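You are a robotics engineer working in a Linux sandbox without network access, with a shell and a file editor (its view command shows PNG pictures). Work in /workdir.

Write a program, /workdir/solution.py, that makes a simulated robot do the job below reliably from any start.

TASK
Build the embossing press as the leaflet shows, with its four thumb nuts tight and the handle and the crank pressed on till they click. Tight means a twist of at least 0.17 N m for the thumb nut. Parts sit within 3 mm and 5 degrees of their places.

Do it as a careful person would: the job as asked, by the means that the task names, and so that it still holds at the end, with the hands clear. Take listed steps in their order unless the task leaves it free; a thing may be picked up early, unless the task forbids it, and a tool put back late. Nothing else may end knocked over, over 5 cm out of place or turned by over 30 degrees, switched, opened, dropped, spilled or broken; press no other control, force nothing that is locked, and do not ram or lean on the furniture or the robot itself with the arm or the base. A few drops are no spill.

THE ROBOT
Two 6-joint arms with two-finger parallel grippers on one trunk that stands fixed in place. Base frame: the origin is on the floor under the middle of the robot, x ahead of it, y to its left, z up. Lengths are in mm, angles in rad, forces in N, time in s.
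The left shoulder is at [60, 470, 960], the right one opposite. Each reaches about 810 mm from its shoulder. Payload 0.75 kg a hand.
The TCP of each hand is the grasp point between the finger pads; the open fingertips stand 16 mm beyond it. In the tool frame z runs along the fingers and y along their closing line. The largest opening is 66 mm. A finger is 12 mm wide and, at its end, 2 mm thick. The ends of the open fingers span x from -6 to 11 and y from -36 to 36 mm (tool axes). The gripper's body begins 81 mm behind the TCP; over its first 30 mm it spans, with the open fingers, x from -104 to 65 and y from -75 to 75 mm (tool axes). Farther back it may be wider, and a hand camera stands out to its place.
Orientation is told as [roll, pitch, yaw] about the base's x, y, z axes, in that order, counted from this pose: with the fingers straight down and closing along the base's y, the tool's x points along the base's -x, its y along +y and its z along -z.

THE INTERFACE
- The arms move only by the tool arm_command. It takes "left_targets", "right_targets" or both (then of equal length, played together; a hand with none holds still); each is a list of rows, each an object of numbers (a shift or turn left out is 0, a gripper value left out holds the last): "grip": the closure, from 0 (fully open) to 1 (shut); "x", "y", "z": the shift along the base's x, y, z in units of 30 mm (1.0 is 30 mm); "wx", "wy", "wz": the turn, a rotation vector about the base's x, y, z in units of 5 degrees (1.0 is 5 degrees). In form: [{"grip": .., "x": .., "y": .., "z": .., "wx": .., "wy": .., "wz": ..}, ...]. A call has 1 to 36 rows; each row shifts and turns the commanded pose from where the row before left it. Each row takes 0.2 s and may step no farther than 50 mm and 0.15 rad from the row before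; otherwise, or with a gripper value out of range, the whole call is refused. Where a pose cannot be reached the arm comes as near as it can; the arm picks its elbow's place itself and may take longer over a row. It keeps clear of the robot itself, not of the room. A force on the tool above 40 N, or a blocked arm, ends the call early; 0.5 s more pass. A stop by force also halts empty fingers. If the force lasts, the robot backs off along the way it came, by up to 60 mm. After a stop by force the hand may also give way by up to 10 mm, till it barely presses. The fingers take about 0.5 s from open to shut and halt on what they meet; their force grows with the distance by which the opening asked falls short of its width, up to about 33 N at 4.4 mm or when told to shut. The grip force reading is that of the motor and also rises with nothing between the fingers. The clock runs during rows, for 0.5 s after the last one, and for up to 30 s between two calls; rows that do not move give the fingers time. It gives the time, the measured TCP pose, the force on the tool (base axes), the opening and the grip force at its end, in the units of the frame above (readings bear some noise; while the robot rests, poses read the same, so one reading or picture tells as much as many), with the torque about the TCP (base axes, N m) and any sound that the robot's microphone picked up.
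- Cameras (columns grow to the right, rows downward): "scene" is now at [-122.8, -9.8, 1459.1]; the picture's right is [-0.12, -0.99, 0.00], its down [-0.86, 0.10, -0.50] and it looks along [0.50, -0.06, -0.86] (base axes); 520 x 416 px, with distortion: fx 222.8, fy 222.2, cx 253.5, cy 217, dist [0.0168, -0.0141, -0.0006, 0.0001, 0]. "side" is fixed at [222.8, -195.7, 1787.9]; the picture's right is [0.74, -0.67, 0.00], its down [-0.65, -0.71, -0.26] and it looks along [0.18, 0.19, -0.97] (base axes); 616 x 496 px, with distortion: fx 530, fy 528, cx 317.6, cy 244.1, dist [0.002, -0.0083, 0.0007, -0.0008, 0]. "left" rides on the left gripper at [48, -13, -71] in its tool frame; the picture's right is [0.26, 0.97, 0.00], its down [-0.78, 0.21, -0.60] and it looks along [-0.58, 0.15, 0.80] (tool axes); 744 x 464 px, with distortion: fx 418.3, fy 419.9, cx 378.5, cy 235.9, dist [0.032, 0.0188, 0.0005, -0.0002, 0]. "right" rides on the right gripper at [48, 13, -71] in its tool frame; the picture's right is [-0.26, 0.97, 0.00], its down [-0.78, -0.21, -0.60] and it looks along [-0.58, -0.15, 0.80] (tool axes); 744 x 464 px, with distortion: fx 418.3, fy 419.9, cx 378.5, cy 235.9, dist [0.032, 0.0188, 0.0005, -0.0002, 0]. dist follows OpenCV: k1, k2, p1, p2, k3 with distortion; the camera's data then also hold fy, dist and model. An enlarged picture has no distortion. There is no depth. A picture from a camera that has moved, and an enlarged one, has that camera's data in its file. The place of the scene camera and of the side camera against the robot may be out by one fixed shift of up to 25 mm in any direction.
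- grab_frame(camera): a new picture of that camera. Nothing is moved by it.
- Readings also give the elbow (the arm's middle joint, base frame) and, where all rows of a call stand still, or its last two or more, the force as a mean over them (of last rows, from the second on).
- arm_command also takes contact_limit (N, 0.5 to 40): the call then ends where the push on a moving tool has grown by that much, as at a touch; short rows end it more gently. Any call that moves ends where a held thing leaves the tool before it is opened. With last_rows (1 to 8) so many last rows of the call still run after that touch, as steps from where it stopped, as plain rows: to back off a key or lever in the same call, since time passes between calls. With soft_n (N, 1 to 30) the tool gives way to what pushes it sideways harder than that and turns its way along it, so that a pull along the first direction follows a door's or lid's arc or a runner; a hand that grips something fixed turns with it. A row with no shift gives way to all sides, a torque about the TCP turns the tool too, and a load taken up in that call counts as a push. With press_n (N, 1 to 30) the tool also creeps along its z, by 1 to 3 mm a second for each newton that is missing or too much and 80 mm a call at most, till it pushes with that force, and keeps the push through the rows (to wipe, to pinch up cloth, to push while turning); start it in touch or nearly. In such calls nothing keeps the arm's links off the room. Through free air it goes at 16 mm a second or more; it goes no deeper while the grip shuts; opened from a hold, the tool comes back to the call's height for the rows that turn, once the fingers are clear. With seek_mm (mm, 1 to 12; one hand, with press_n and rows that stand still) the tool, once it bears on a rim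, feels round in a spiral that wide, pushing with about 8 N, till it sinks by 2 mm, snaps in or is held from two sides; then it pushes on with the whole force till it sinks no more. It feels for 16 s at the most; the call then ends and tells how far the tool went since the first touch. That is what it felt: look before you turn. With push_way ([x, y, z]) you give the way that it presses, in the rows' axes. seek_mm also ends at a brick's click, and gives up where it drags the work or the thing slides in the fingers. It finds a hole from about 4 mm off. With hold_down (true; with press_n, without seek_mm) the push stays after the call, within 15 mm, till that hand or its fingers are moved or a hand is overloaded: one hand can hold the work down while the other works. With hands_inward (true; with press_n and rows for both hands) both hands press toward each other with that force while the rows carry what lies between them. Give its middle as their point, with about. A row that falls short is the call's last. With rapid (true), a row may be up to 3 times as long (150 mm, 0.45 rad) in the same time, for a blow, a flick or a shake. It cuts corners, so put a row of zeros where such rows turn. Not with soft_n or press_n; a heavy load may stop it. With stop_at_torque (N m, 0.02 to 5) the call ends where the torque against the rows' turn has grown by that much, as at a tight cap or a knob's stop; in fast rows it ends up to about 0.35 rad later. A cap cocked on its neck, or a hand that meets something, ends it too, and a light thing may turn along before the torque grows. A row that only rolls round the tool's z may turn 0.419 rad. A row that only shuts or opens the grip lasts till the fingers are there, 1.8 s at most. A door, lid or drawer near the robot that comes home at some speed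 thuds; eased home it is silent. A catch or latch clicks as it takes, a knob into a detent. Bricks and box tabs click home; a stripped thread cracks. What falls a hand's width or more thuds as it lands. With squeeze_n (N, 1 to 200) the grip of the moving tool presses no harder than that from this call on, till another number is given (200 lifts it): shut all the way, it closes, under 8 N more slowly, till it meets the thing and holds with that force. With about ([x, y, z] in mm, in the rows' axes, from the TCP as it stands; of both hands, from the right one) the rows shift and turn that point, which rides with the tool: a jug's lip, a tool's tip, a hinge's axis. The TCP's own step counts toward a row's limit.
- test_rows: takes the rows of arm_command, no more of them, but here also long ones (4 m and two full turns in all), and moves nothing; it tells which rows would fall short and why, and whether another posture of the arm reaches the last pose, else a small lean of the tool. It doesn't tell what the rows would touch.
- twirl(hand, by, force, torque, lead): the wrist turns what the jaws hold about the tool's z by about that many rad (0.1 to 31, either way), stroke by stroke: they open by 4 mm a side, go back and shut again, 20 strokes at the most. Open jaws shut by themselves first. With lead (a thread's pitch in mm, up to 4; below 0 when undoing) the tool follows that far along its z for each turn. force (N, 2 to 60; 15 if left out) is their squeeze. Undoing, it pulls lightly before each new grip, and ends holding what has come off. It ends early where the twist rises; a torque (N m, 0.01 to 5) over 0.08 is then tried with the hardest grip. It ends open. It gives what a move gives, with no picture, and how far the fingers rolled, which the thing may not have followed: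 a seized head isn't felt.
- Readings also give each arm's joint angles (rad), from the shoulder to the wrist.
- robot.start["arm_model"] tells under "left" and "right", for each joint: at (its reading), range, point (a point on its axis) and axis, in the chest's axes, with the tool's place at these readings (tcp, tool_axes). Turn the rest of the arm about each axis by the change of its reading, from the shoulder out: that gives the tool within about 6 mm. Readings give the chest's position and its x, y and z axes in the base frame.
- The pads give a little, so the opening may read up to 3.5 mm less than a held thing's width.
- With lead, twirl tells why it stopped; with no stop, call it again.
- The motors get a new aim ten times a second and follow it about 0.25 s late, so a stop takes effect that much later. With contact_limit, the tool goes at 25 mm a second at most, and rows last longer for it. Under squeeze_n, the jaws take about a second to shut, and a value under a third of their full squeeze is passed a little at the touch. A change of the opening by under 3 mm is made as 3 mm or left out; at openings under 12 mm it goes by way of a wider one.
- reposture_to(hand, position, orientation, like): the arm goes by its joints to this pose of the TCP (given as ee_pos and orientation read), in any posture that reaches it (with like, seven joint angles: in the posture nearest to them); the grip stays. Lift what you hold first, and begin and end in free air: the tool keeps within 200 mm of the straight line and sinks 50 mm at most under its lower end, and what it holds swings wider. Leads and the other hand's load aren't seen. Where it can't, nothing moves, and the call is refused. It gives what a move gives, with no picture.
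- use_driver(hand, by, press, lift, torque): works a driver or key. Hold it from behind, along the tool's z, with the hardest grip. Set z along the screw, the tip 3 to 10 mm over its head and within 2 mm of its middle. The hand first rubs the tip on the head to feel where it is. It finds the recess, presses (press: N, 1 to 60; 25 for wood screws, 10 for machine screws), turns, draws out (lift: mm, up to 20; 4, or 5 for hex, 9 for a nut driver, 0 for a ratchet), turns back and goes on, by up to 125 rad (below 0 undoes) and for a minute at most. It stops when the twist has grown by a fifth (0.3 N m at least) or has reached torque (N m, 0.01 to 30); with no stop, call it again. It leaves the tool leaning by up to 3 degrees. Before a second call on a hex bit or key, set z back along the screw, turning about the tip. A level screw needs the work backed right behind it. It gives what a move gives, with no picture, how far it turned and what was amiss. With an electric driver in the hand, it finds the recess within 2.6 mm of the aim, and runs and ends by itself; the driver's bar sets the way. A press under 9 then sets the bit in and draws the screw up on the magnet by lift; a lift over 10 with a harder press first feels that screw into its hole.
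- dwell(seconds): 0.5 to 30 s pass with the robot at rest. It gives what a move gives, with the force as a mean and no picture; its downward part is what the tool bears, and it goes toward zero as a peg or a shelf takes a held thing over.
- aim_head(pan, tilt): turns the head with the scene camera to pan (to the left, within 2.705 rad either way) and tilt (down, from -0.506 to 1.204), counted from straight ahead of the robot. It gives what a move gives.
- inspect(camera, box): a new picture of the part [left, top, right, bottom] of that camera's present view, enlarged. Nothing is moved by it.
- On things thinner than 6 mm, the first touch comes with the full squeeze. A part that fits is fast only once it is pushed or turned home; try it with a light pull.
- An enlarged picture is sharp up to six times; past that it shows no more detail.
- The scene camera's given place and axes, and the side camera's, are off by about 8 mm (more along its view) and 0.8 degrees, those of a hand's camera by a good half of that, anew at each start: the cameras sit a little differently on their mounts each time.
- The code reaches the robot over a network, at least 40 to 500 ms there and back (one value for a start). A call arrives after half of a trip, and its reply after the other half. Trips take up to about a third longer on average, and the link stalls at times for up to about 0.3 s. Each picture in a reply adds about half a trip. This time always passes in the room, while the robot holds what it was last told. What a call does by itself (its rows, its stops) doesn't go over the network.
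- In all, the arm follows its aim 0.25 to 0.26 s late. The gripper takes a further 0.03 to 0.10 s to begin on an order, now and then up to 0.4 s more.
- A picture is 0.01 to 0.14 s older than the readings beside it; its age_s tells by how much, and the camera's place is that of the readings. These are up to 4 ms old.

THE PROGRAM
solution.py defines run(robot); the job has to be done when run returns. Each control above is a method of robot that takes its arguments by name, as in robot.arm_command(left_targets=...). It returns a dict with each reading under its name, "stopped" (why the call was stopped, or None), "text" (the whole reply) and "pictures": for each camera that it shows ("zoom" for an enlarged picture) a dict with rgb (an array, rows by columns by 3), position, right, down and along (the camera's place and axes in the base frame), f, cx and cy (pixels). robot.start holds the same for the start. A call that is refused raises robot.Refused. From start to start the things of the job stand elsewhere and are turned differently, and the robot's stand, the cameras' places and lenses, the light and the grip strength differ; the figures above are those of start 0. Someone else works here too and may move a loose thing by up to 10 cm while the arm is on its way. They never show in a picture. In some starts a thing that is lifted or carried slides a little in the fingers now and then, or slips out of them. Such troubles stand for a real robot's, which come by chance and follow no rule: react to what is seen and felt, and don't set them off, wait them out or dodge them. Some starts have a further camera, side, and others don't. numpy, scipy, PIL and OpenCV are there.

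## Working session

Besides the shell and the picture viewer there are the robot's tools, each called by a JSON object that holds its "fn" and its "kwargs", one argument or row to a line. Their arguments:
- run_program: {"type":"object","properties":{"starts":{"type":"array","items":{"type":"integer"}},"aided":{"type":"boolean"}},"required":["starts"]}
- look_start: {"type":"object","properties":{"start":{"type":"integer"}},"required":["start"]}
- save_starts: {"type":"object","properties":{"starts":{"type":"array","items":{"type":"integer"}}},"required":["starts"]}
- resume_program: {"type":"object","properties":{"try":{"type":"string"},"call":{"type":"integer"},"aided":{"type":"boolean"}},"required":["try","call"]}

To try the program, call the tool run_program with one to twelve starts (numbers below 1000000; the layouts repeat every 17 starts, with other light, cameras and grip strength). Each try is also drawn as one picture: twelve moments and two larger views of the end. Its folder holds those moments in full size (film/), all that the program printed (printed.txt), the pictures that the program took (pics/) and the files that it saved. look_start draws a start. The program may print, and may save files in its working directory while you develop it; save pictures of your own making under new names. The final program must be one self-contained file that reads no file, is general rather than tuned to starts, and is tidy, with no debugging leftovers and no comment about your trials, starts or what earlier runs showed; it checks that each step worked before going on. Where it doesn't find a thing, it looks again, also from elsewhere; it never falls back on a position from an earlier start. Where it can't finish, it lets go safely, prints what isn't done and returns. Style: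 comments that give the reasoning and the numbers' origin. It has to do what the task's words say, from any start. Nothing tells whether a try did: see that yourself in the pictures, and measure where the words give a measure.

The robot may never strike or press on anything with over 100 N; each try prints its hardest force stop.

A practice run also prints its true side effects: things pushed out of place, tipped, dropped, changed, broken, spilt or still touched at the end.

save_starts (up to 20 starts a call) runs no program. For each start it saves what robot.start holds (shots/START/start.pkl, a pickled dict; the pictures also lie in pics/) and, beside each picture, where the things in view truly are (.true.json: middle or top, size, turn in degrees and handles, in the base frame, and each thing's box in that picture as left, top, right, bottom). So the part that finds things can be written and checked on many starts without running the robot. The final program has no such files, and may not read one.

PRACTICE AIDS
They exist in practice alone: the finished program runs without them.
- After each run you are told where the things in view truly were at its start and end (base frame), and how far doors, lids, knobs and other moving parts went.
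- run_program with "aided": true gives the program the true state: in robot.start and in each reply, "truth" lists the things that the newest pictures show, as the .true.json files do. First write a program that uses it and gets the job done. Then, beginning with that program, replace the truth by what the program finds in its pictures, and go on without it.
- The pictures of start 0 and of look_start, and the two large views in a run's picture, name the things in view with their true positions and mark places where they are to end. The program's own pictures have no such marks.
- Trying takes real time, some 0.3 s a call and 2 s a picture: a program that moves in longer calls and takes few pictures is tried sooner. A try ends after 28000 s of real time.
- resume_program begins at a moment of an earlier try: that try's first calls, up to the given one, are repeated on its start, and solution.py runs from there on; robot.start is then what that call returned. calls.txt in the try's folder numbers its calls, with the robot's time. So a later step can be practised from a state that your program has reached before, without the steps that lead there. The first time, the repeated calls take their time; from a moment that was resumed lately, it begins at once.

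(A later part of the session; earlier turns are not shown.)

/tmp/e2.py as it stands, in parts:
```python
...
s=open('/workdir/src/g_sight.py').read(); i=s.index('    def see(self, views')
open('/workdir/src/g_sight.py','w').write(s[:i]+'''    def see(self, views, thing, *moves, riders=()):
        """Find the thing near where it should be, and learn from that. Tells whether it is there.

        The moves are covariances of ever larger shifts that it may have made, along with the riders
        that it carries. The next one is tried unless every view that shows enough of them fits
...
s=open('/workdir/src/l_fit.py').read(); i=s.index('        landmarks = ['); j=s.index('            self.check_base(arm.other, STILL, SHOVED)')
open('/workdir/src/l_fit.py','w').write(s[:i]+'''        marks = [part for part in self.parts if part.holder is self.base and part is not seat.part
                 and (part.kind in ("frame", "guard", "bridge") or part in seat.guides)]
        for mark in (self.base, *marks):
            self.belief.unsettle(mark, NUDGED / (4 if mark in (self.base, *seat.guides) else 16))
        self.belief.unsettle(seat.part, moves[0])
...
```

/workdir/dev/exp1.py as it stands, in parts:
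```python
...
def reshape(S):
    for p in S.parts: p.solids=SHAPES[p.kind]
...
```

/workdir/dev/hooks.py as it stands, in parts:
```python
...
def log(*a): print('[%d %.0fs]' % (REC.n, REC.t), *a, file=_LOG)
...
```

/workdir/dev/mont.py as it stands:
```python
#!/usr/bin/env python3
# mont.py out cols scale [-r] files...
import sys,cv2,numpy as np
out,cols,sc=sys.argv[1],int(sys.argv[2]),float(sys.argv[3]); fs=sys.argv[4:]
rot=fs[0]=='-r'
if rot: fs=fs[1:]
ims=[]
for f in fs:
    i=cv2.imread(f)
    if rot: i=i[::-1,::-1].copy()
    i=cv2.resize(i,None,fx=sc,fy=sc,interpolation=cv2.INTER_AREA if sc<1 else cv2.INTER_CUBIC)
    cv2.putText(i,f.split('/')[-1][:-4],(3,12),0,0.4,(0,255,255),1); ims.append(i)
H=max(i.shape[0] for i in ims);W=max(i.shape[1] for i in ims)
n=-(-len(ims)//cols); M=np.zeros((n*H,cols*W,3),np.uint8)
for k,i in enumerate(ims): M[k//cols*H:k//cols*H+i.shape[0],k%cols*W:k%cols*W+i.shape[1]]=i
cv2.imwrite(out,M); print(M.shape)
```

```bash
cd /workdir && cat src/i_plan.py src/g_sight.py
```

```text
# ----------------------------------------------------------------------------------------------
# Moving about without touching anything, and finding places to look from.
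# ----------------------------------------------------------------------------------------------

# The robot's own deck, its shoulders with the upper arms over them, and the wall on the right.
ROOM = [box((-200, 185), (-700, 700), (500, 835), "black", pitch=60),
        *[rod(Z, (60, side * 470, 0), (750, 1200), 65, "black", pitch=20) for side in SIDES],
        box((-200, 1000), (-900, -625), (500, 1600), "white", pitch=60)]
# A hand as a few balls (middle and radius), which is enough to keep the two arms apart.
HAND_BALLS = np.array([(3, 0, -10, 38), (0, 0, -55, 60), (0, 45, -100, 50), (0, -45, -100, 50), (-70, 0, -110, 55),
                       (45, 0, -90, 45), (0, 0, -160, 55)], float)
NUDGED, SHOVED = spread(0.4, 0.02, 0.02, 0.25), spread(3, 0.05, 0.05, 2.5)     # of a thing that stands level
NOWHERE = -1e4 * Z      # where a missing part is kept, out of everything's way


def cloud(solids, every=1):
    """Balls (middle and radius) along the solids' edges and the rods' axes."""
    clouds = [solid.edges[::every, [0, 1, 2, 12]] for solid in solids]
    for solid, dots in zip(solids, clouds):
        if len(dots) and dots[-1, 3] > 3:       # so that they don't bulge out of a rod's ends
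            dots[:, 3] = np.clip(depth_in([solid], dots[:, :3]), 0, dots[:, 3])
    return np.concatenate(clouds)


def gap(solids, T, points):
    """The least distance (negative: overlap) between solids at pose T and a cloud, up to 25 mm."""
    local, least = apply(inv(T), points[:, :3]), 25.0
    for solid in solids:
        near = ((local > solid.corners.min(0) - 40) & (local < solid.corners.max(0) + 40)).all(1)
        if near.any():
            least = min(least, (-depth_in([solid], local[near]) - points[near, 3]).min())
    return least


class Obstacles:
    def __init__(self, solids):
        self.solids, self.points = solids, cloud(solids, 2)
        self.lows, self.highs = (np.array([end(s.corners, 0) for s in solids]) for end in (np.min, np.max))

    def clearance(self, movers, T):
        """How near the movers, given in the axes of T, come to these solids or the table."""
        points = cloud(movers, 2)
        points[:, :3] = apply(T, points[:, :3])
        low, high = points[:, :3].min(0) - 40, points[:, :3].max(0) + 40
        near = itertools.compress(self.solids, ((self.highs > low) & (self.lows < high)).all(1))
        return min(apply(T, corners_of(movers))[:, 2].min() - TABLE, gap(near, np.eye(4), points),
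                   gap(movers, T, self.points[((self.points[:, :3] > low) & (self.points[:, :3] < high)).all(1)]))


def balls(arm, q):
    T, joints, _ = arm.chain.links(q + arm.zeros)
    limbs = np.r_[np.linspace(joints[1], joints[2], 5), np.linspace(joints[2], joints[4], 7)]
    return np.r_[np.c_[apply(T, HAND_BALLS[:, :3]), HAND_BALLS[:, 3]], np.c_[limbs, np.full(len(limbs), 55)]]


def apart(first, second):
    return (norm(first[:, None, :3] - second[:, :3]) - first[:, None, 3] - second[:, 3]).min()


def backed(T, distance):
    return T @ pose(-Z * distance)


def lean_of(T):
    return np.arccos(np.clip(-T[..., 2, 2], -1, 1))


def inward(arm, T):
    return unit((arm.chain.shoulder - apply(T, arm.chain.wrist_in_tool)) * (1, 1, 0))


def within_reach(arm, T):
    """The pose, moved toward the shoulder or away from it as far as is needed to reach it."""
    poses = np.array([shifted(T, inward(arm, T) * d) for d in sorted(range(-100, 200, 10), key=abs)])
    return poses[np.argmax(arm.postures(poses)[1] > 0.02)]


def strain(q, room):
    """A cost for postures in which fine moves are poor: near an end, with the forearm rolled over or the wrist bent back."""
    cramped = 10 * np.maximum(0.3 - room, 0) + 40 * np.maximum(0.15 - room, 0)
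    return np.where(room > 0.025, cramped + 2 * np.maximum(np.abs(q[..., 3]) - 1.6, 0) + 2 * (q[..., 4] < 0), np.inf)


def sweep(arm, start, end):
    """Postures that go by the joints from one posture to another, at some 170 mm a second."""
    far = norm(arm.chain.pose(end)[:3, 3] - arm.chain.pose(start)[:3, 3])
    return list(np.linspace(start, end, int(max(far / 35, np.abs(end - start).max() / 0.13)) + 2))


class Mover(Survey):
    def __init__(self, robot):
        super().__init__(robot)
        self.vouched = None     # the part that has just been found again
        self.chance = np.random.default_rng(0)

    def obstacles(self, *but):
        return Obstacles([s for part in self.parts if part not in (self.table, *but) for s in part.body] + ROOM)

    def route(self, arm, goal, opening):
        """The clearest way to the goal, and by how many mm it lacks room: direct if that is free,
        else rising first and coming down at the end, else also drawing in toward the shoulder."""
        movers = fingers(opening) + PALM + (placed(arm.held.solids, arm.held.local) if arm.held else [])
        obstacles, others = self.obstacles(arm.held), balls(arm.other, arm.other.q)

        def room(q):
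            return min(obstacles.clearance(movers, arm.pose_at(q)), apart(balls(arm, q), others))

        last = arm.postures(goal)[0]
        ends = [(arm.T[:3, 3], room(arm.q) - 1.5), (goal[:3, 3], room(last) - 1.5)]
        low, high = sorted((arm.T[2, 3], goal[2, 3]))
        best = (np.inf, None)

        def way_out(q, height, pull):
            T, path = arm.pose_at(q), [q]
            over = within_reach(arm, shifted(T, Z * (height - T[2, 3]))) if T[2, 3] < height else T
            inner = within_reach(arm, shifted(over, pull * inward(arm, over)))
            for start, end in ((T, over), (over, inner)):       # through a straight wrist, only the joints' way leads
                if norm(start[:3, 3] - end[:3, 3]) > 1 and arm.reaches(end, 0):
                    path += arm.line(path[-1], end, pitch=22) or sweep(arm, path[-1], arm.postures(end)[0])
            return path

        for pull, height in itertools.product((0, 120, 240), (low, high + 25, high + 70, high + 120, high + 190)):
            up, down = way_out(arm.q, height, pull), way_out(last, height, pull)
            path, lack = up[1:-1] + sweep(arm, up[-1], down[-1]) + down[::-1], 0
            # A moving arm trails and cuts corners, so it wants 18 mm of room except near the two ends.
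            for q in path:
                place = arm.pose_at(q)[:3, 3]
                lack = max(lack, min(18, *(slack + 0.15 * norm(place - end) for end, slack in ends)) - room(q))
                if lack >= best[0]:
                    break
            else:
                best = (lack, path)
            if lack == 0:
                break
        return best

    def travel(self, arm, goal, opening=None):
        """Bring the tool to a pose through free air; the other arm makes way if need be."""
        if not arm.reaches(goal, 0.0):
            raise NoWay(f"the {arm.name} arm doesn't reach")
        other, widest = arm.other, max(arm.opening, opening or 0)
        if apart(balls(arm, arm.postures(goal)[0]), balls(other, other.q)) < 15:
            self.park(other)
        lack, path = self.route(arm, goal, widest)
        if lack > 6 and not other.busy and self.base is not None:
            arm.busy, was_busy = True, arm.busy
            with suppress(NoWay):
                self.park(other)
            arm.busy = was_busy
            lack, path = self.route(arm, goal, widest)
        if lack > 13:
            raise NoWay(f"the {arm.name} arm has no free way")
        arm.follow(path, opening)
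        if not arm.aligned:
            arm.align()

    def park(self, arm):
        """Beside the head camera's view of the table, and high above all that is on it."""
        goal = pose((315, arm.side * 400, 1080), DOWN)
        if arm.busy:
            raise NoWay("the arms are in each other's way")
        if arm.miss(goal) > 20:
            self.travel(arm, goal)

    def eye_poses(self, arm, point):
        """Tool poses all round from which the hand's camera looks at the point between its open fingers."""
        rolls = np.array([turn(Z * roll * DEG) @ turn(-X * 0.15) @ inv(arm.camera.local) for roll in range(0, 360, 15)])
        for distance, elevation, azimuth in itertools.product((260, 320, 400), (22, 34, 48), range(0, 360, 15)):
            along = rot(Z * azimuth * DEG) @ rot(Y * elevation * DEG) @ X
            right = unit(np.cross(along, Z))
            poses = pose(point - distance * along, np.c_[right, np.cross(along, right), along]) @ rolls
            costs = strain(*arm.postures(poses)) + 2 * lean_of(poses)
            if costs.min() < 2.6:
                yield poses[costs.argmin()]

    def watch(self, arm, point, things, facing, shun, anew):
        """Put the hand's camera where it sees most of the things, along the facing direction and across the
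        other hand's line of sight (anew: also across its own), and clear of the other arm's coming postures."""
        other, camera = arm.other, arm.camera
        obstacles, hand = self.obstacles(), fingers(WIDEST) + PALM
        others = np.concatenate([balls(other, q) for q in (other.q, *shun)])
        scored = []
        for T in self.eye_poses(arm, point):
            q = arm.postures(T)[0]
            if T[2, 3] < TABLE + 60 or apart(balls(arm, q), others) < 30 or obstacles.clearance(hand, T) < 20:
                continue
            lens = Pinhole(T @ camera.local, camera.f, camera.centre, camera.size)
            sight = unit(point - lens.eye)
            score = (0.6 * abs(sight @ facing) - 0.5 * abs(sight @ unit(point - other.camera.T[:3, 3])) + 0.4 * sight[2]
                     - 3 * anew * (sight @ unit(point - camera.T[:3, 3])) ** 2
                     - 0.04 * np.abs(q - arm.q).max() - norm(point - lens.eye) / 600)
            scored.append((score, T, lens))
        working = other.pose_at(shun[0])
        blinds = placed(fingers(other.opening) + PALM, working)
        screens = [blinds + [s for part in self.parts if part is not thing and part.kind not in GROUND for s in part.body]
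                   for thing in things]
        things = [Thing(t.kind, working @ t.local) if t.holder is other else t for t in things]

        def worth(score, _, lens):
            shares = [len(Outline(lens, t.solids, t.T, near_sight(lens, s, t.corners), 10 ** 6).points) / len(cloud(t.solids))
                      for t, s in zip(things, screens)]
            return score + 2.5 * np.mean(np.sqrt(shares))

        for _, goal, _ in sorted(sorted(scored, key=lambda s: -s[0])[:30], key=lambda s: -worth(*s)):
            with suppress(NoWay):
                return self.travel(arm, goal, WIDEST)
        raise NoWay(f"the {arm.name} hand finds no place to look from")

    def look_down(self, arm, point, distance, roll=0.0, lean=0.0):
        """Put the hand's camera over the point, the hand leaning no more than its reach asks."""
        outward = point - arm.chain.shoulder
        obstacles = self.obstacles()
        for angle in np.arange(lean, 1.2, 0.1):
            T = pose(axes=rot(Z * np.arctan2(outward[1], outward[0])) @ rot(-Y * angle) @ DOWN @ rot(Z * roll))
            T = shifted(T, point - apply(T @ arm.camera.local, distance * unit((0, -0.15, 1))))
            if arm.reaches(T, 0.15) and obstacles.clearance(fingers(WIDEST) + PALM, T) > 20:
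                return self.travel(arm, T, WIDEST)
        raise NoWay(f"the {arm.name} hand finds no place to look from")

    def tiles(self):
        """The workplace in three overlapping pictures of about 1 mm a pixel."""
        return [self.head.look(np.array([(500, y + side * 285, TABLE) for side in SIDES])) for y in (270, -50, -370)]

    def place_camera(self, arm):
        """A right fit to the open fingers also fits them nearly shut; if it doesn't, another backdrop is tried."""
        for yaw, pitch in itertools.product((0, 0.4, -0.4), (1.1, 1.4)):
            self.travel(arm, pose((520, arm.side * 330, 1180), rot(yaw * Z) @ rot(-pitch * Y) @ DOWN))
            before = self.belief.state()
            for opening in (WIDEST, 20):
                arm.grip(opening)
                misfit = self.see_fingers(arm, arm.camera.look())
            if misfit < 3:
                return
            self.belief.restore(before)
        raise Trouble(f"the {arm.name} hand's camera doesn't show its fingers")

    def survey(self):
        """Calibrate the hands' cameras, and find everything with the head's."""
        for arm in self.arms:
            arm.align()
            self.place_camera(arm)
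            arm.grip(WIDEST)
            self.park(arm)
        self.robot.aim_head(pan=0.0, tilt=0.9)
        picture = self.robot.grab_frame(camera="scene")["pictures"]["scene"]
        self.head = self.belief.add(Camera(self.robot, "scene", picture, camera_pose(picture)), spread(14, 16, 0.6, 0.6))
        tiles, wide = self.tiles(), self.head.look(np.r_[WORKPLACE, WORKPLACE[2:] + Z * 300])
        for views in (tiles[1:2], tiles, [wide]):
            self.take_stock(views, {"base": 1})
        if not self.parts:
            raise Trouble("the base isn't in sight")
        self.base = self.parts[0]
        self.furniture(tiles, wide)
        for views, rests in ((tiles[::2], 1), (tiles, 5)):
            self.take_stock(views, KIT, rests)
        for kind, count in KIT.items():     # what is hidden now is looked for when its turn comes
            for _ in range(count - len(self.of_kind(kind))):
                self.new_part(kind, shifted(self.trays[0].T, NOWHERE)).lost = True

    def calibrate(self):
        """Views of the base from several postures tell the joints' zero errors."""
        self.find_lost("base")
        for arm in self.arms:
            for roll, lean in ((0, 0), (1.2, 0.3), (-1.2, 0)):
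                self.look_down(arm, apply(self.base.T, Z * 30), 290, roll, lean)
                self.check_base(arm)
            self.park(arm)

    def check_base(self, arm, *moves):
        if not self.see([arm.camera.look()], self.base, *moves):
            self.lose(self.base)

    def lose(self, part):
        part.lost = True
        raise Trouble(f"the {part.kind} isn't where it should be")

    def refind(self, part):
        """Look for a part that isn't where it was thought to be: round that place, then all over
        the table, then with the hands' cameras behind the press and the trays' tall parts."""
        for arm in self.arms:
            self.park(arm)
        was = np.r_[part.middle[:2], TABLE + 20]
        if part.misses > 1 or not (part.middle[2] > TABLE and self.glance(self.head, part, NUDGED)):
            self.belief.put(part, pose(was + NOWHERE), np.eye(6))
            found = next((f for views in self.searching_views(was, part.misses)
                          for f in self.best_found(views, part.kind, 1, 5, part)), None)
            if found is None:
                raise Trouble(f"the {part.kind} is nowhere to be seen")
            self.adopt(part, *found)
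        part.lost, self.vouched = False, part

    def searching_views(self, place, misses):
        def from_above(point):
            arm = min(self.arms, key=lambda a: norm(a.chain.shoulder - point) + 1000 * (a.held is not None))
            with suppress(Trouble):
                self.look_down(arm, point, 360, self.chance.uniform(-1, 1), self.chance.uniform(0, 0.5))
                yield [arm.camera.look()]

        if misses > 1:      # what the head's camera shows has misled already
            yield from from_above(place)
        for arm in self.arms:
            self.park(arm)
        yield [self.head.look(place[None], 130)]
        yield self.tiles()
        behind = [apply(tray_.T, (70, side * 70, 20)) for tray_ in self.trays for side in SIDES]
        for point in (place, np.r_[self.base.T[:2, 3] + (110, 0), TABLE], *behind):
            yield from from_above(point)

    def find_lost(self, kind):
        for part in self.parts:
            if part.lost and part.kind in ("base", kind):
                self.refind(part)


# ----------------------------------------------------------------------------------------------
# Looking at things.
# ----------------------------------------------------------------------------------------------

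TABLE = 740.0       # heights count from the table's top; a different stand shows as an error of the arms
STILL = np.zeros((6, 6))
GROUND = ("table", "tray", "small parts' tray")
# A right fit finds about 90 % of a part's edges, and one on wood grain or on a neighbour up to 68 %.
# It takes 73 % to believe that a part has moved: less if its shape is less plain, more if little of it shows.
CONVINCING = {"base": 0.62, "brass roller": 0.66, "guard": 0.68, "steel roller": 0.7, "crank": 0.7, "table": 0.55,
              "leaflet": 0.35}


class Camera(Thing):
    def __init__(self, robot, name, picture, local, holder=None):
        super().__init__(name, local, holder)
        self.robot = robot
        self.f, self.centre = picture["f"], np.array([picture["cx"], picture["cy"]])
        self.size = np.array(picture["rgb"].shape[1::-1])

    def look(self, points=None, margin=6.0):
        """An enlarged picture that holds the points with a margin (mm), or else the whole view."""
        low, high = np.zeros(2), self.size
        if points is not None:
            local = apply(inv(self.T), points)
            depth = np.maximum(local[:, 2:], 20)
            low = np.clip(self.centre + self.f * ((local[:, :2] - margin) / depth).min(0), 0, self.size)
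            high = np.clip(self.centre + self.f * ((local[:, :2] + margin) / depth).max(0), 0, self.size)
        extent = self.size * np.clip(((high - low) / self.size).max(), 1 / 6, 1)    # sharp up to six times
        corner = np.clip((low + high - extent) / 2, 0, self.size - extent)
        reply = self.robot.inspect(camera=self.kind, box=[int(v) for v in np.r_[corner, corner + extent]])
        view = View(reply["pictures"]["zoom"], self.T)
        view.camera = self
        return view


def near_sight(view, solids, corners):
    """Those solids that come near the line of sight to a shape with these corners."""
    middle = corners.mean(0)
    reach = norm(corners - middle).max() + 15
    sight = np.linspace(view.eye, middle, 40)
    return [s for s in solids if norm(sight - s.middle).min() < reach + s.reach]


class Sight:
    """The robot's arms and cameras, and the parts that it knows of."""

    def __init__(self, robot):
        self.robot, self.belief, self.parts = robot, Belief(), []
        self.arms = [Arm(robot, name, self.belief) for name in ("left", "right")]
        for arm, arm.other in zip(self.arms, self.arms[::-1]):
            picture = robot.start["pictures"][arm.name]
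            mount = inv(arm.T) @ camera_pose(picture)
            arm.camera = self.belief.add(Camera(robot, arm.name, picture, mount, arm), spread(5, 5, 0.7, 0.7))
            arm.fingers = self.belief.add(Thing("fingers", np.eye(4), arm), spread(0.05, 0.05, 0.05, 0.05))

    def in_front(self, view, thing):
        """All that is known and could hide the thing from this view's camera."""
        solids = [s for arm in self.arms if thing is not arm.fingers for s in placed(fingers(arm.opening), arm.T)]
        solids += [s for arm in self.arms if view.camera is not arm.camera for s in placed(PALM, arm.T)]
        solids += [s for part in self.parts if part is not thing and part.kind not in GROUND for s in part.body]
        return [s for s in solids if (s.middle - view.eye) @ view.T[:3, 2] > 15]

    def screens(self, view, thing):
        return near_sight(view, self.in_front(view, thing), thing.corners)

    def fit(self, view, thing):
        view.T = view.camera.T
        return locate(view, thing.solids, thing.T, self.belief.doubt(thing, view.camera), self.screens(view, thing))

    def see_fingers(self, arm, view):
        """Learn where the hand's camera sits from its dark fingers against a bright wall; gives the misfit (pixels).
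        So near the lens they show up to 70 pixels off, so their ends are first drawn onto the silhouette."""
        arm.fingers.solids = fingers(arm.opening)
        grey = cv2.GaussianBlur(cv2.cvtColor(view.rgb, cv2.COLOR_RGB2GRAY), (0, 0), 1)
        _, patches, sizes, _ = cv2.connectedComponentsWithStats(cv2.threshold(grey, 0, 1, cv2.THRESH_OTSU)[1])
        wall = (patches == 1 + sizes[1:, cv2.CC_STAT_AREA].argmax()).astype(np.uint8)
        beside = cv2.distanceTransform(wall, cv2.DIST_L2, 5) - cv2.distanceTransform(1 - wall, cv2.DIST_L2, 5)
        outline = Outline(view, arm.fingers.solids, arm.T)
        ends = apply(arm.T, outline.points[outline.expected.any(1) & (outline.points[:, 2] > -5)])

        def misfit(shift):
            return map_coordinates(beside, view.project(ends + shift).T[::-1], float, order=1, mode="nearest")

        guess = shifted(arm.T, least_squares(misfit, ORIGIN, loss="soft_l1", f_scale=3).x)
        doubt = self.belief.doubt(arm.fingers, arm.camera)
        fit = refine(view, arm.fingers.solids, guess, arm.T, doubt, doubt=spread(0.5, 0.5, 0.7, 0.7))
        self.belief.learn(arm.fingers, arm.camera, fit)
        view.T = arm.camera.T
        return np.abs(misfit(ORIGIN)).mean()

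    def glance(self, camera, thing, *moves):
        return self.see([camera.look(thing.corners, 15)], thing, *moves)

    def see(self, views, thing, *moves, riders=()):
        """Find the thing near where it should be, and learn from that. Tells whether it is there.

        The moves are covariances of ever larger shifts that it may have made, along with the riders
        that it carries. The next one is tried unless every view that shows enough of them fits
        well, and the outcome that all views and riders together support best is kept.
        """
        before = after = self.belief.state()
        best = 0.0
        for move, order in itertools.product(moves or [STILL], itertools.permutations(views)):
            self.belief.restore(before)
            self.belief.unsettle(thing, move)
            support, content = 0.0, True
            for mark in (thing, *riders):
                expected, convincing = mark.corners, CONVINCING.get(mark.kind, 0.73)
                for view in order:
                    fit = self.fit(view, mark)
                    is_far = norm(apply(fit.T, corners_of(mark.solids)) - expected).max() > 3
                    if fit.quality > (convincing + 0.15 * (len(fit.hits) < 70) if is_far else min(convincing, 0.57)):
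                        self.belief.learn(mark, view.camera, fit)
                        support += fit.quality
                    content &= fit.quality > convincing + 0.08 or len(fit.hits) < 40
            if support > best + 0.05 * (1 + len(riders)):
                best, after = support, self.belief.state()
            if content:
                break
        self.belief.restore(after)
        return best > 0
```

```bash
cd /workdir && python dev/mont.py v/a.png 2 1.3 runs/049_start36/pics/023_zoom.png runs/049_start36/pics/024_zoom.png runs/049_start36/pics/025_zoom.png runs/049_start36/pics/026_zoom.png; sed -n 1,140p src/c_vision.py
```

```text
(1084, 1352, 3)


# ----------------------------------------------------------------------------------------------
# Vision: a shape's edges are projected into a picture and drawn onto the picture's edges.
# ----------------------------------------------------------------------------------------------

# Brightness and two colour differences. A shadow changes only the first, so it weighs less.
TONES = np.array([[0.25, 0.25, 0.25], [1, -1, 0], [0.45, 0.45, -0.9]], np.float32)
# The way in which those three change where a part of each colour ends.
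LEAVING = {"teal": (0, 1, 0), "red": (0, -1, 0), "black": (0.7, 0, 0), "white": (-0.7, 0, 0), "steel": (0, 0, 0),
           "bronze": (0, 0, -0.6), "yellow": (0, 0, -0.8), "brass": (0, 0, -0.8), "wood": (0, 0, -0.5)}


class Pinhole:
    def __init__(self, T, f, centre, size):
        self.T, self.f, self.centre, self.size = T, f, np.array(centre, float), np.array(size)

    @property
    def eye(self):
        return self.T[:3, 3]

    def project(self, points):
        local = (np.asarray(points, float) - self.eye) @ self.T[:3, :3]
        return self.centre + self.f * local[..., :2] / np.maximum(local[..., 2:], 1.0)

    def on_level(self, pixels, z):
        rays = (np.asarray(pixels) - self.centre) / self.f @ self.T[:3, :2].T + self.T[:3, 2]
        return self.eye + rays * (z - self.eye[2]) / np.minimum(rays[..., 2:], -1e-3)

    def inside(self, pixels, border=4):
        return ((pixels > border) & (pixels < self.size - 1 - border)).all(-1)


class View(Pinhole):
    """An enlarged (so undistorted) picture, with the camera's pose as far as it is known."""

    def __init__(self, picture, T):
        super().__init__(T, picture["f"], (picture["cx"], picture["cy"]), picture["rgb"].shape[1::-1])
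        self.rgb = np.ascontiguousarray(picture["rgb"])
        # Changes are taken relative to the level midway across an edge, so that edges in the shade
        # count like lit ones and none is shifted. The 14 grey levels keep the grain of dark areas down.
        smooth = cv2.GaussianBlur(self.rgb.astype(np.float32), (0, 0), 1.0)
        patch = np.ones((11, 11), np.uint8)
        level = cv2.blur((cv2.dilate(smooth, patch) + cv2.erode(smooth, patch)) / 2, (5, 5)) + 14
        self.slopes = [cv2.transform(cv2.Sobel(smooth, cv2.CV_32F, *order, scale=1 / 8) / level, TONES)
                       for order in ((1, 0), (0, 1))]
        self.faint = 1.3 * np.median(norm(self.slopes[0][::3, ::3])) + 0.003      # above the picture's grain
        self._ridges, self._tints = {}, {}

    def ridges(self, cell):
        """For 8 directions, how clearly an edge runs near each cell of that many pixels (0 to 1)."""
        if cell not in self._ridges:
            gx, gy = self.slopes
            xx, xy, yy = (gx * gx).sum(2), (gx * gy).sum(2), (gy * gy).sum(2)
            floor = 3 * np.median(xx + yy)
            maps = []
            for angle in np.arange(8) * np.pi / 8:
                across = np.maximum((xx - yy) * np.cos(2 * angle) + 2 * xy * np.sin(2 * angle) - 0.6 * (xx + yy), 0)
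                clear = (across / (across + 0.4 * (floor + 0.008 ** 2))).astype(np.float32)
                clear = cv2.dilate(cv2.blur(clear, (3, 3)), np.ones((cell | 1, cell | 1), np.uint8))
                maps.append(cv2.GaussianBlur(clear[::cell, ::cell], (0, 0), 0.7))
            self._ridges[cell] = np.array(maps)
        return self._ridges[cell]

    def tint(self, colour):
        """How much each pixel is of that colour, from -1 to 1. The bounds lie between the kit's
        colours as they cluster in hue and saturation; brightness counts against the picture's median."""
        if not self._tints:
            smooth = cv2.GaussianBlur(self.rgb, (0, 0), 0.8).astype(np.float32) / 255
            h, s, v = cv2.split(cv2.cvtColor(smooth, cv2.COLOR_RGB2HSV))
            h, v = wrap(h - 140, 360) + 140, v / np.median(v)
            warm = (np.abs(h - 28) < 8) & (s > 0.3) & (s < 0.72)
            wood = np.clip(np.median(s[warm]), 0.42, 0.62) if warm.mean() > 0.03 else 0.52
            grey, yellow = ramp(s, 0.42, 0.25), ramp(h + 22 * s, 50, 54) * ramp(h, 70, 62) * ramp(s, 0.3, 0.42)
            shaded_teal = ramp(np.abs(h - 125), 85, 65) * ramp(s, 0.1, 0.2) * ramp(v, 0.7, 0.55)    # lit by the wood
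            patch = np.ones((45, 45), np.uint8)     # wider than a small part
            around = np.maximum(cv2.morphologyEx(v, cv2.MORPH_CLOSE, patch), 0.9)
            self._tints = {
                "red": ramp(np.abs(h - 2), 16, 10) * ramp(s, 0.3, 0.5), "yellow": yellow, "brass": yellow,
                "teal": ramp(np.abs(h - 178), 40, 25) * ramp(s, 0.2, 0.32) + shaded_teal,
                "wood": cv2.morphologyEx(ramp(np.abs(h - 28), 11, 7) * ramp(s, 0.27, 0.38), cv2.MORPH_CLOSE, patch),
                "bronze": ramp(h, 10, 16) * ramp(h + 22 * s, 53, 49) * ramp(s, wood + 0.07, wood + 0.19),
                "black": ramp(v / around, 0.62, 0.42) * ramp(s, 0.55, 0.35) * ramp(s * v, 0.24, 0.16),
                "white": grey * ramp(v, 0.95, 1.2), "steel": ramp(s, wood, wood - 0.15)}
        return np.minimum(2 * self._tints[colour] - 1, 1).astype(np.float32)


def ramp(values, zero, one):
    return np.clip((values - zero) / (one - zero), 0, 1)


def camera_pose(picture):
    u, _, vt = np.linalg.svd(np.array([picture["right"], picture["down"], picture["along"]], float).T)
    return pose(picture["position"], u @ vt)


class Outline:
    """The edge samples of a shape at pose T that the view should show."""

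    def __init__(self, view, solids, T, screens=(), most=700):
        edges = np.concatenate([s.edges for s in solids])
        owners = np.concatenate([np.full(len(s.edges), i) for i, s in enumerate(solids)])
        eye = apply(inv(T), view.eye)
        axis, tangent, n1, n2 = (edges[:, i:i + 3] for i in (0, 3, 6, 9))
        sight = unit(eye - axis)
        face1, face2 = (n1 * sight).sum(1), (n2 * sight).sum(1)
        is_round = norm(n1) == 0
        crease = (face1 > 0.05) & (face2 > 0.05)
        outward = unit(np.cross(tangent, sight))
        outward[(outward * (n1 + n2)).sum(1) < 0] *= -1
        points = axis + edges[:, 12:] * np.where(crease[:, None], unit(n1 + n2), outward)
        keep = (is_round | (face1 > 0.05) | (face2 > 0.05)) & (np.abs((tangent * sight).sum(1)) < 0.97)
        keep &= ~(crease & (edges[:, 12] > 0.9))        # a well rounded crease shows no sharp line
        keep &= view.inside(view.project(apply(T, points)))
        index = np.flatnonzero(keep)
        index = index[~hidden(solids, points[index], eye, owners[index])]
        if screens:
            index = index[~hidden(screens, apply(T, points[index]), view.eye, margin=0.2)]
        if len(index) > most:
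            index = index[np.linspace(0, len(index) - 1, most).astype(int)]
        self.points, self.tangents, self.outward = points[index], tangent[index], outward[index]
        self.owners = owners[index]
        self.expected = np.array([LEAVING[s.colour] for s in solids])[self.owners] * ~crease[index, None]

    def seen(self, view, T):
        """World points, their pixels, and the edges' outward normals in the picture."""
        world = apply(T, self.points)
        pixels = view.project(world)
        along = unit(view.project(world + 0.1 * self.tangents @ T[:3, :3].T) - pixels)
        normals = np.c_[-along[:, 1], along[:, 0]]
        out = view.project(world + 0.1 * self.outward @ T[:3, :3].T) - pixels
        normals[(normals * out).sum(1) < 0] *= -1
        return world, pixels, normals


def best_shift(view, pixels, normals, reach, cell):
    """The shift in pixels, within reach, that lays the outline best on edges; and its score."""
    maps = view.ridges(cell)
    n = int(np.ceil(reach / cell))
    padded = np.pad(maps, ((0, 0), (n, n + 1), (n, n + 1)))
```

View /workdir/v/a.png

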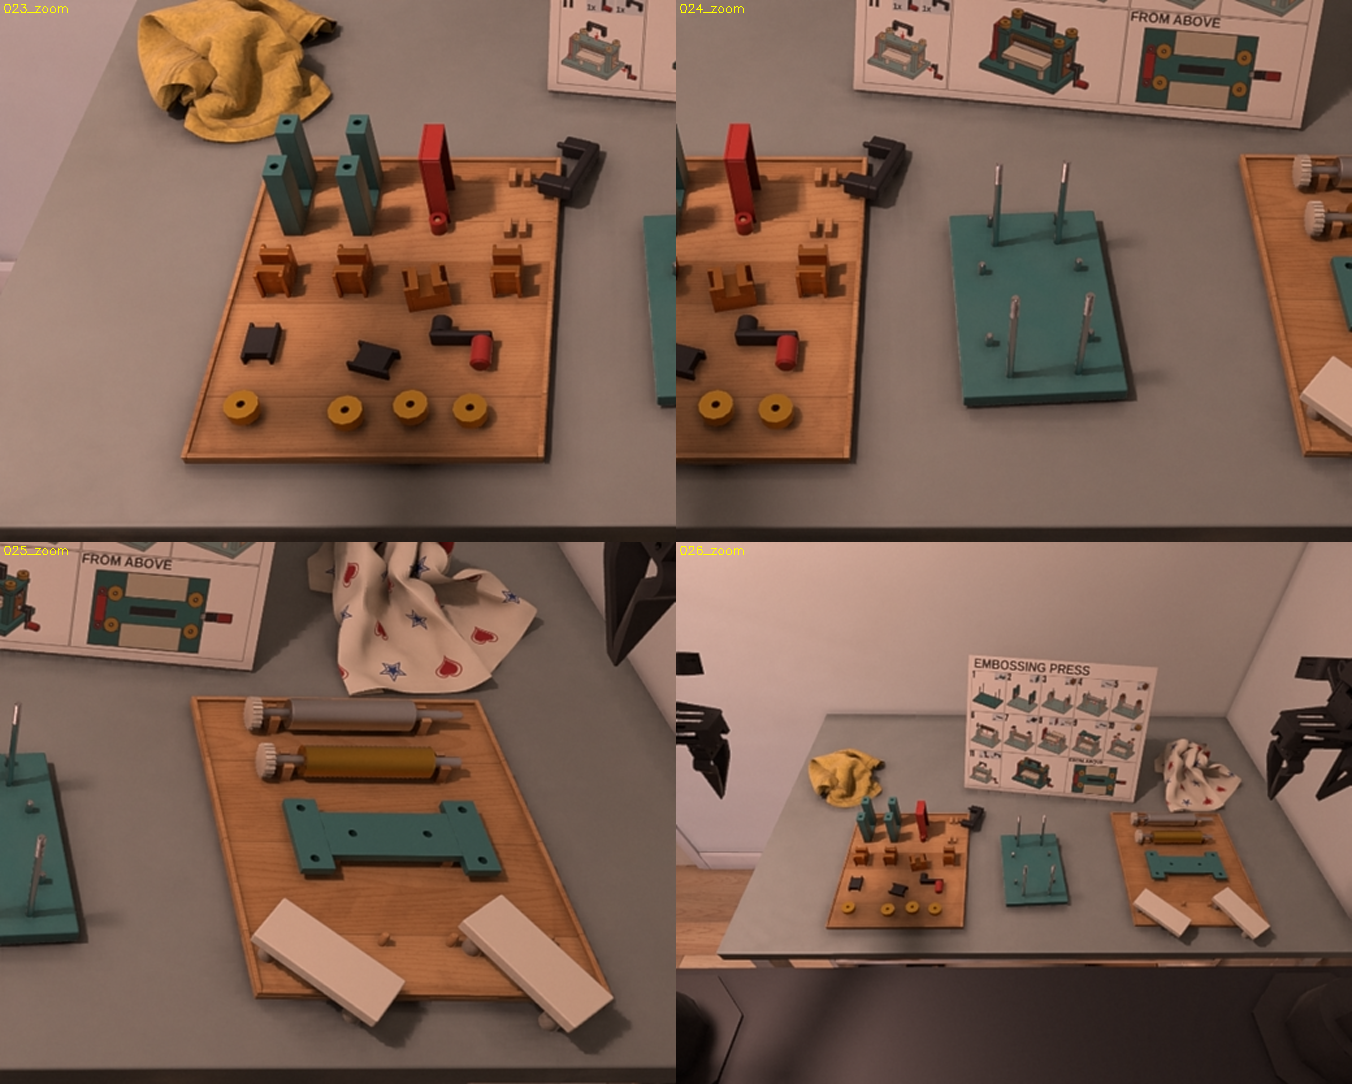

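```bash
cd /workdir && ls shots | tr '\n' ' '; echo; cat > /tmp/cast.py <<'E'
import cv2,glob,numpy as np,os,sys
for d in sorted(glob.glob('shots/*'),key=lambda s:int(s.split('/')[1])):
    out=[]
    for cam in ('scene','left','right'):
        f=glob.glob(d+f'/pics/*{cam}.png')
        if not f: continue
        im=cv2.imread(f[0])[...,::-1].astype(float)
        px=cv2.blur(im,(5,5))[::3,::3].reshape(-1,3)
        px=px[(px.mean(1)>np.percentile(px.mean(1),45))&(px.max(1)<250)]
        c=np.log(px[:,[0,2]]/px[:,1:2])
        near=c[(np.abs(c)<0.35).all(1)]
        m=np.median(near,0)
        out.append(f'{cam[0]} {m[0]:5.2f} {m[1]:5.2f} n{len(near)/len(c):.2f} v{np.median(px):3.0f}')
    print(d.split('/')[1].rjust(4),' | '.join(out))
E
python /tmp/cast.py 2>/dev/null | head -70
```

```text
0 1 10 11 12 13 14 15 16 17 18 19 2 3 4 5 6 7 8 9 
   0 s  0.06 -0.02 n0.97 v178 | l  0.03 -0.02 n0.81 v168 | r -0.01  0.00 n0.93 v188
   1 s  0.01 -0.01 n0.98 v155 | l  0.02 -0.02 n0.79 v166 | r  0.07 -0.07 n0.87 v148
   2 s  0.01 -0.04 n0.95 v160 | l -0.02 -0.05 n0.76 v176 | r -0.01 -0.03 n0.82 v164
   3 s  0.05 -0.05 n0.95 v165 | l -0.00 -0.02 n0.81 v169 | r  0.09 -0.12 n0.68 v140
   4 s  0.02 -0.01 n0.95 v174 | l  0.00 -0.05 n0.74 v166 | r -0.02 -0.03 n0.78 v154
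   5 s -0.01  0.03 n0.98 v199 | l  0.02 -0.01 n0.91 v178 | r -0.00 -0.02 n0.86 v189
   6 s  0.04 -0.04 n0.96 v152 | l -0.02 -0.05 n0.78 v154 | r  0.04 -0.10 n0.83 v135
   7 s  0.02 -0.01 n0.94 v167 | l  0.05 -0.07 n0.65 v162 | r  0.00 -0.03 n0.82 v165
   8 s  0.07 -0.04 n0.95 v159 | l  0.02 -0.06 n0.82 v144 | r  0.05 -0.06 n0.76 v133
   9 s  0.04  0.00 n0.98 v176 | l  0.02 -0.01 n0.92 v193 | r  0.04 -0.04 n0.79 v165
  10 s  0.07 -0.03 n0.94 v165 | l -0.01 -0.02 n0.83 v162 | r  0.03 -0.05 n0.87 v162
  11 s -0.01  0.03 n0.97 v161 | l  0.03 -0.05 n0.79 v132 | r  0.06 -0.07 n0.80 v163
  12 s -0.04  0.02 n0.96 v141 | l  0.01 -0.05 n0.66 v166 | r -0.03 -0.03 n0.80 v119
  13 s  0.04 -0.04 n0.96 v166 | l -0.01 -0.03 n0.79 v195 | r  0.02 -0.05 n0.83 v169
  14 s  0.05 -0.02 n0.95 v179 | l -0.00 -0.02 n0.91 v194 | r -0.03 -0.01 n0.82 v171
  15 s  0.02 -0.03 n0.96 v189 | l  0.02 -0.05 n0.96 v219 | r  0.04 -0.05 n0.70 v162
  16 s  0.04 -0.08 n0.96 v164 | l  0.00 -0.06 n0.75 v164 | r  0.03 -0.07 n0.84 v172
  17 s -0.01 -0.00 n0.95 v178 | l  0.03 -0.04 n0.77 v172 | r  0.01 -0.02 n0.88 v160
  18 s  0.00 -0.03 n0.95 v175 | l -0.01 -0.05 n0.70 v177 | r -0.01 -0.05 n0.82 v149
  19 s -0.05 -0.01 n0.96 v185 | l  0.01 -0.04 n0.84 v185 | r -0.00 -0.05 n0.77 v153
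```

```bash
cd /workdir && sed -n 140,321p src/c_vision.py
```

```text
    padded = np.pad(maps, ((0, 0), (n, n + 1), (n, n + 1)))
    windows = np.lib.stride_tricks.sliding_window_view(padded, (2 * n + 1, 2 * n + 1), axis=(1, 2))
    use = view.inside(pixels, 0)
    cells = np.round(pixels[use] / cell).astype(int)
    ways = np.round(np.arctan2(normals[use, 1], normals[use, 0]) * 8 / np.pi).astype(int) % 8
    score = windows[ways, cells[:, 1], cells[:, 0]].sum(0) / max(len(pixels), 1)
    rows, columns = np.mgrid[-n:n + 1, -n:n + 1]
    score = score * (1 - 0.12 * (rows ** 2 + columns ** 2) / max(n, 1) ** 2)    # of equals, the nearer
    row, column = np.unravel_index(score.argmax(), score.shape)
    return cell * np.array([column - n, row - n], float), score[row, column]


def edge_candidates(view, pixels, normals, reach, expected):
    """The strongest edges across each sample: their offsets in pixels and their clearness (0 to 1)."""
    offsets = np.arange(-reach - 1, reach + 2)
    along = np.c_[-normals[:, 1], normals[:, 0]]
    change = 0
    for side in (-3, -1, 1, 3):
        line = ((pixels + side * along)[:, None] + offsets[None, :, None] * normals[:, None]).astype(np.float32)
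        for slopes, share in zip(view.slopes, normals.T):
            change = change + cv2.remap(slopes, line, None, cv2.INTER_LINEAR) * share[:, None, None] / 4
    plain = norm(change)
    fitting = np.maximum((change * expected[:, None]).sum(2), 0)
    slope = 0.7 * plain + 2.5 * fitting
    before, here, after = slope[:, :-2], slope[:, 1:-1], slope[:, 2:]
    peaks = np.where((here >= before) & (here > after), here, 0)
    top = np.argsort(-peaks, axis=1)[:, :4]
    before, here, after, peaks, strength = (np.take_along_axis(a, top, 1)
                                            for a in (before, here, after, peaks, plain[:, 1:-1]))
    found = top - reach + np.clip(0.5 * (after - before) / np.maximum(2 * here - before - after, 1e-9), -0.5, 0.5)
    clearness = strength ** 2 / (strength ** 2 + view.faint ** 2) * (peaks / np.maximum(peaks[:, :1], 1e-9)) ** 0.7
    return found, clearness


def pixel_jacobian(view, world, normals, origin):
    """How far each sample moves across its edge, in pixels, for a step of the shape."""
    local = (world - view.eye) @ view.T[:3, :3]
    gradient = np.c_[normals, -(normals * local[:, :2]).sum(1) / local[:, 2]] * view.f / local[:, 2:]
    gradient = gradient @ view.T[:3, :3].T
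    return np.c_[gradient, np.cross(world - origin, gradient)]


class Fit:
    """A fitted pose, the information that the picture gave on it, and how well edges were found."""

    def __init__(self, T, information=None, hits=(), owners=()):
        self.T = T
        self.information = np.zeros((6, 6)) if information is None else information
        self.hits, self.owners = np.asarray(hits), np.asarray(owners)
        self.quality = float(np.sum(hits) / max(len(hits), 25))


def refine(view, solids, T, prior, cov, screens=(), doubt=None):
    """Robust Gauss-Newton from T, held toward the prior pose with its covariance.

    Each sample weighs the edges near it by how far the doubt about the pose lets it stray. The
    doubt shrinks from round to round, so the clear edges decide first and the crowded ones later.
    """
    stiffness = np.linalg.inv(cov)
    doubt = cov if doubt is None else doubt
    for rounds in (4, 4, 4):
        outline = Outline(view, solids, T, screens)
        count = len(outline.points)
        if count < 12:
            return Fit(T)
        world, start, normals = outline.seen(view, T)
        J = pixel_jacobian(view, world, normals, T[:3, 3])
        reach = int(np.clip(2 * np.sqrt(((J @ doubt) * J).sum(1).max()) + 3, 5, 36))
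        found, clearness = edge_candidates(view, start, normals, reach, outline.expected)
        # Neighbouring samples share their errors, so all of them together count as 40 at most.
        trust = min(1.0, 40 / count)
        for _ in range(rounds):
            world = apply(T, outline.points)
            J = pixel_jacobian(view, world, normals, T[:3, 3])
            slack = 0.8 + 0.1 * view.f / norm(world - view.eye)[:, None]     # the shapes are good to 0.1 mm
            width2 = np.minimum(((J @ doubt) * J).sum(1), reach ** 2 / 2)[:, None] + slack ** 2
            miss = found - ((view.project(world) - start) * normals).sum(1)[:, None]
            belief = clearness ** 2 * np.exp(-0.5 * miss ** 2 / width2)
            total = belief.sum(1) + 1e-9
            residual = (belief * miss).sum(1) / total
            scatter = (belief * miss ** 2).sum(1) / total
            weight = trust * total / (total + 0.15) / (0.3 * slack[:, 0] ** 2 + 0.1 * width2[:, 0] + 0.5 * scatter)
            information = J.T @ (J * weight[:, None])
            after = np.linalg.inv(information + stiffness)
            T = stepped(T, after @ (J.T @ (weight * residual) + stiffness @ step_between(T, prior)))
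            doubt = 0.5 * (doubt + after)
    hits = (np.minimum(1.6 * clearness, 1) * np.exp(-0.25 * (miss / slack) ** 2)).max(1)
    return Fit(T, information, hits, outline.owners)


def rough_fit(view, solids, T, screens, reach):
    """The shift in pixels, within reach mm, that lays a shape on edges; how finely it is known; its score."""
    scale = view.f / ((apply(T, middle_of(solids)) - view.eye) @ view.T[:3, 2])
    cell = int(np.clip(round(max(reach * scale / 14, 0.6 * scale)), 2, 8))
    outline = Outline(view, solids, T, screens, most=300)
    if len(outline.points) < 12:
        return np.zeros(2), cell, 0.0
    shift, score = best_shift(view, *outline.seen(view, T)[1:], reach * scale, cell)
    return shift, cell + 0.5 * scale, score


def locate(view, solids, prior, cov, screens=(), reach=None, keep=2):
    """Fit a shape, searching round its prior pose as widely as the doubt about it asks."""
    middle = apply(prior, middle_of(solids))
    size = norm(apply(prior, corners_of(solids)) - middle).max()
    deviation = np.sqrt(np.diag(cov))
    # The likeliest shift in space for a given shift in the picture, and the doubt about the depth that is left.
    A = np.array([view.project(middle + way) - view.project(middle) for way in np.eye(3)]).T
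    gain = cov[:3, :3] @ A.T @ np.linalg.inv(A @ cov[:3, :3] @ A.T + np.eye(2))
    depth = np.sqrt(np.trace(cov[:3, :3] - gain @ A @ cov[:3, :3]))
    # Guesses lie so close that from one to the next the outline turns by 6 mm or grows by 3 %.
    pitches = np.r_[0.03 * norm(middle - view.eye), [np.clip(6 / size, 3 * DEG, 13 * DEG)] * 3]
    counts = np.minimum(2.2 * np.r_[depth, deviation[3:]] / pitches + 0.3, (1, 2, 2, 5)).astype(int)
    guesses = []
    for steps in itertools.product(*[range(-count, count + 1) for count in counts]):
        if norm(steps / (counts + 0.6)) <= 1:
            away, *vector = steps * pitches
            T = pose(middle + away * unit(middle - view.eye), rot(vector)) @ shifted(prior, -middle)
            shift, fineness, score = rough_fit(view, solids, T, screens, reach or 1.5 + 3 * deviation[:3].max())
            guesses.append((score, shifted(T, gain @ shift)))
    guesses.sort(key=lambda guess: -guess[0])
    pinned = A @ np.c_[np.eye(3), -skew(middle - prior[:3, 3])] / fineness
    doubt = np.linalg.inv(np.linalg.inv(cov) + pinned.T @ pinned + np.linalg.inv(spread(pitches[0], pitches[0], 4, 4)))
    fits = [refine(view, solids, T, prior, cov, screens, doubt) for score, T in guesses[:keep] if score > 0]
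    return max(fits, key=lambda fit: fit.quality, default=Fit(prior))


def stencil(view, solids, T, corner, shape):
    """A window of the picture in which each pixel tells which solid shows there, counted from 1."""
    labels = np.zeros(shape, np.uint8)
    eye = apply(inv(T), view.eye)
    for index in np.argsort([-norm(s.middle - eye) - s.reach for s in solids]):
        outline = cv2.convexHull((8 * (view.project(apply(T, solids[index].corners)) - corner)).astype(np.int32))
        cv2.fillConvexPoly(labels, outline, int(index) + 1, shift=3)
    return labels


class Colours:
    """A view's colours; pixels that known things cover speak neither for nor against a shape."""

    BORDER = 250

    def __init__(self, view, screens):
        self.view, self.maps = view, {}
        self.free = np.ones(view.size[::-1], bool)
        for first in range(0, len(screens), 200):
            self.free &= stencil(view, screens[first:first + 200], np.eye(4), 0, self.free.shape) == 0

    def match(self, solids, T, reach=0):
        """Slide a shape level by up to reach pixels till its colours fill it and end at its outline.
        Gives the score (1 is perfect, an even surface gets a third at best) and the pose."""
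        view = self.view
        pixels = view.project(apply(T, corners_of(solids)))
        low, high = pixels.min(0).astype(int) - 6, pixels.max(0).astype(int) + 7
        if (low - reach < -self.BORDER).any() or (high + reach > view.size + self.BORDER).any():
            return -1.0, T
        labels = stencil(view, solids, T, low, (high - low)[::-1])
        rim = cv2.dilate(labels, np.ones((9, 9), np.uint8)) * (labels == 0)
        (left, top), (right, bottom) = low - reach + self.BORDER, high + reach + self.BORDER
        score = 0
        for colour in {s.colour for s in solids}:
            if colour not in self.maps:
                self.maps[colour] = np.pad(view.tint(colour) * self.free, self.BORDER)
            has = np.array([0] + [s.colour == colour for s in solids], np.float32)
            kernel = has[labels] / (1.5 * np.count_nonzero(labels)) - has[rim] / (3 * np.count_nonzero(rim))
            score = score + cv2.matchTemplate(self.maps[colour][top:bottom, left:right], kernel.astype(np.float32),
                                              cv2.TM_CCORR)
        _, best, _, at = cv2.minMaxLoc(score)
        middle = apply(T, corners_of(solids).mean(0))
        return best, shifted(T, view.on_level(view.project(middle) + at - reach, middle[2]) - middle)

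    def patches(self, colour, size, allowed, most):
        """Pixels at which a patch of the colour, about size pixels across, stands out."""
        share = (self.view.tint(colour) + 1) / 2 * self.free
        inner, outer = int(0.7 * size) | 1, int(2.2 * size) | 1
        standing = (cv2.blur(share, (inner, inner)) - 0.8 * cv2.blur(share, (outer, outer))) * allowed
        for _ in range(most):
            _, best, _, at = cv2.minMaxLoc(standing)
            if best < 0.2:
                break
            yield np.array(at)
            cv2.circle(standing, at, int(0.8 * size), 0, -1)
```

```bash
cd /workdir && cat > /tmp/cast.py <<'E'
import cv2,glob,numpy as np,os,sys
seen={}
for d in sorted(glob.glob('runs/*start*'))+glob.glob('shots/*'):
    n=int(d.split('start')[-1].split('/')[-1].split('_')[0])
    if n>=20 and os.path.exists(d+'/pics/000_scene.png'): seen.setdefault(n,d)
for n,d in sorted(seen.items()):
    if len(sys.argv)>1 and n<int(sys.argv[1]): continue
    out=[]
    for cam in ('scene','left','right'):
        f=glob.glob(d+f'/pics/000_{cam}.png')
        if not f: continue
        im=cv2.imread(f[0])[...,::-1].astype(float)+0.5
        px=cv2.blur(im,(5,5))[::3,::3].reshape(-1,3)
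        px=px[(px.mean(1)>np.percentile(px.mean(1),45))&(px.max(1)<250)]
        c=np.log(px[:,[0,2]]/px[:,1:2])
        near=c[(np.abs(c)<0.45).all(1)]
        m=np.median(near,0)
        out.append(f'{cam[0]} {m[0]:5.2f} {m[1]:5.2f} v{np.median(px):3.0f}')
    print(str(n).rjust(4),' | '.join(out))
E
python /tmp/cast.py 2>/dev/null | head -70
```

```text
  24 s -0.02  0.00 v155 | l  0.01 -0.03 v183 | r -0.02 -0.03 v142
  25 s  0.06 -0.06 v128 | l  0.07 -0.10 v142 | r  0.03 -0.07 v134
  26 s  0.03  0.02 v166 | l  0.04  0.00 v172 | r  0.05 -0.01 v149
  27 s  0.05 -0.03 v170 | l  0.01 -0.02 v173 | r -0.00 -0.01 v182
  29 s -0.03 -0.05 v178 | l  0.07 -0.12 v189 | r  0.06 -0.14 v155
  34 s  0.06 -0.05 v180 | l  0.01 -0.04 v179 | r  0.07 -0.07 v165
  35 s -0.01  0.04 v173 | l  0.04 -0.05 v166 | r  0.01 -0.05 v146
  36 s  0.21 -0.10 v149 | l -0.01 -0.01 v174 | r -0.03  0.01 v147
  38 s  0.06 -0.05 v167 | l  0.06 -0.08 v163 | r  0.06 -0.10 v144
  45 s  0.05 -0.01 v171 | l  0.01  0.00 v173 | r  0.00  0.00 v120
  47 s  0.03 -0.00 v142 | l  0.06 -0.04 v180 | r  0.04 -0.05 v178
  48 s -0.01 -0.05 v172 | l -0.00 -0.08 v156 | r -0.07 -0.06 v141
```

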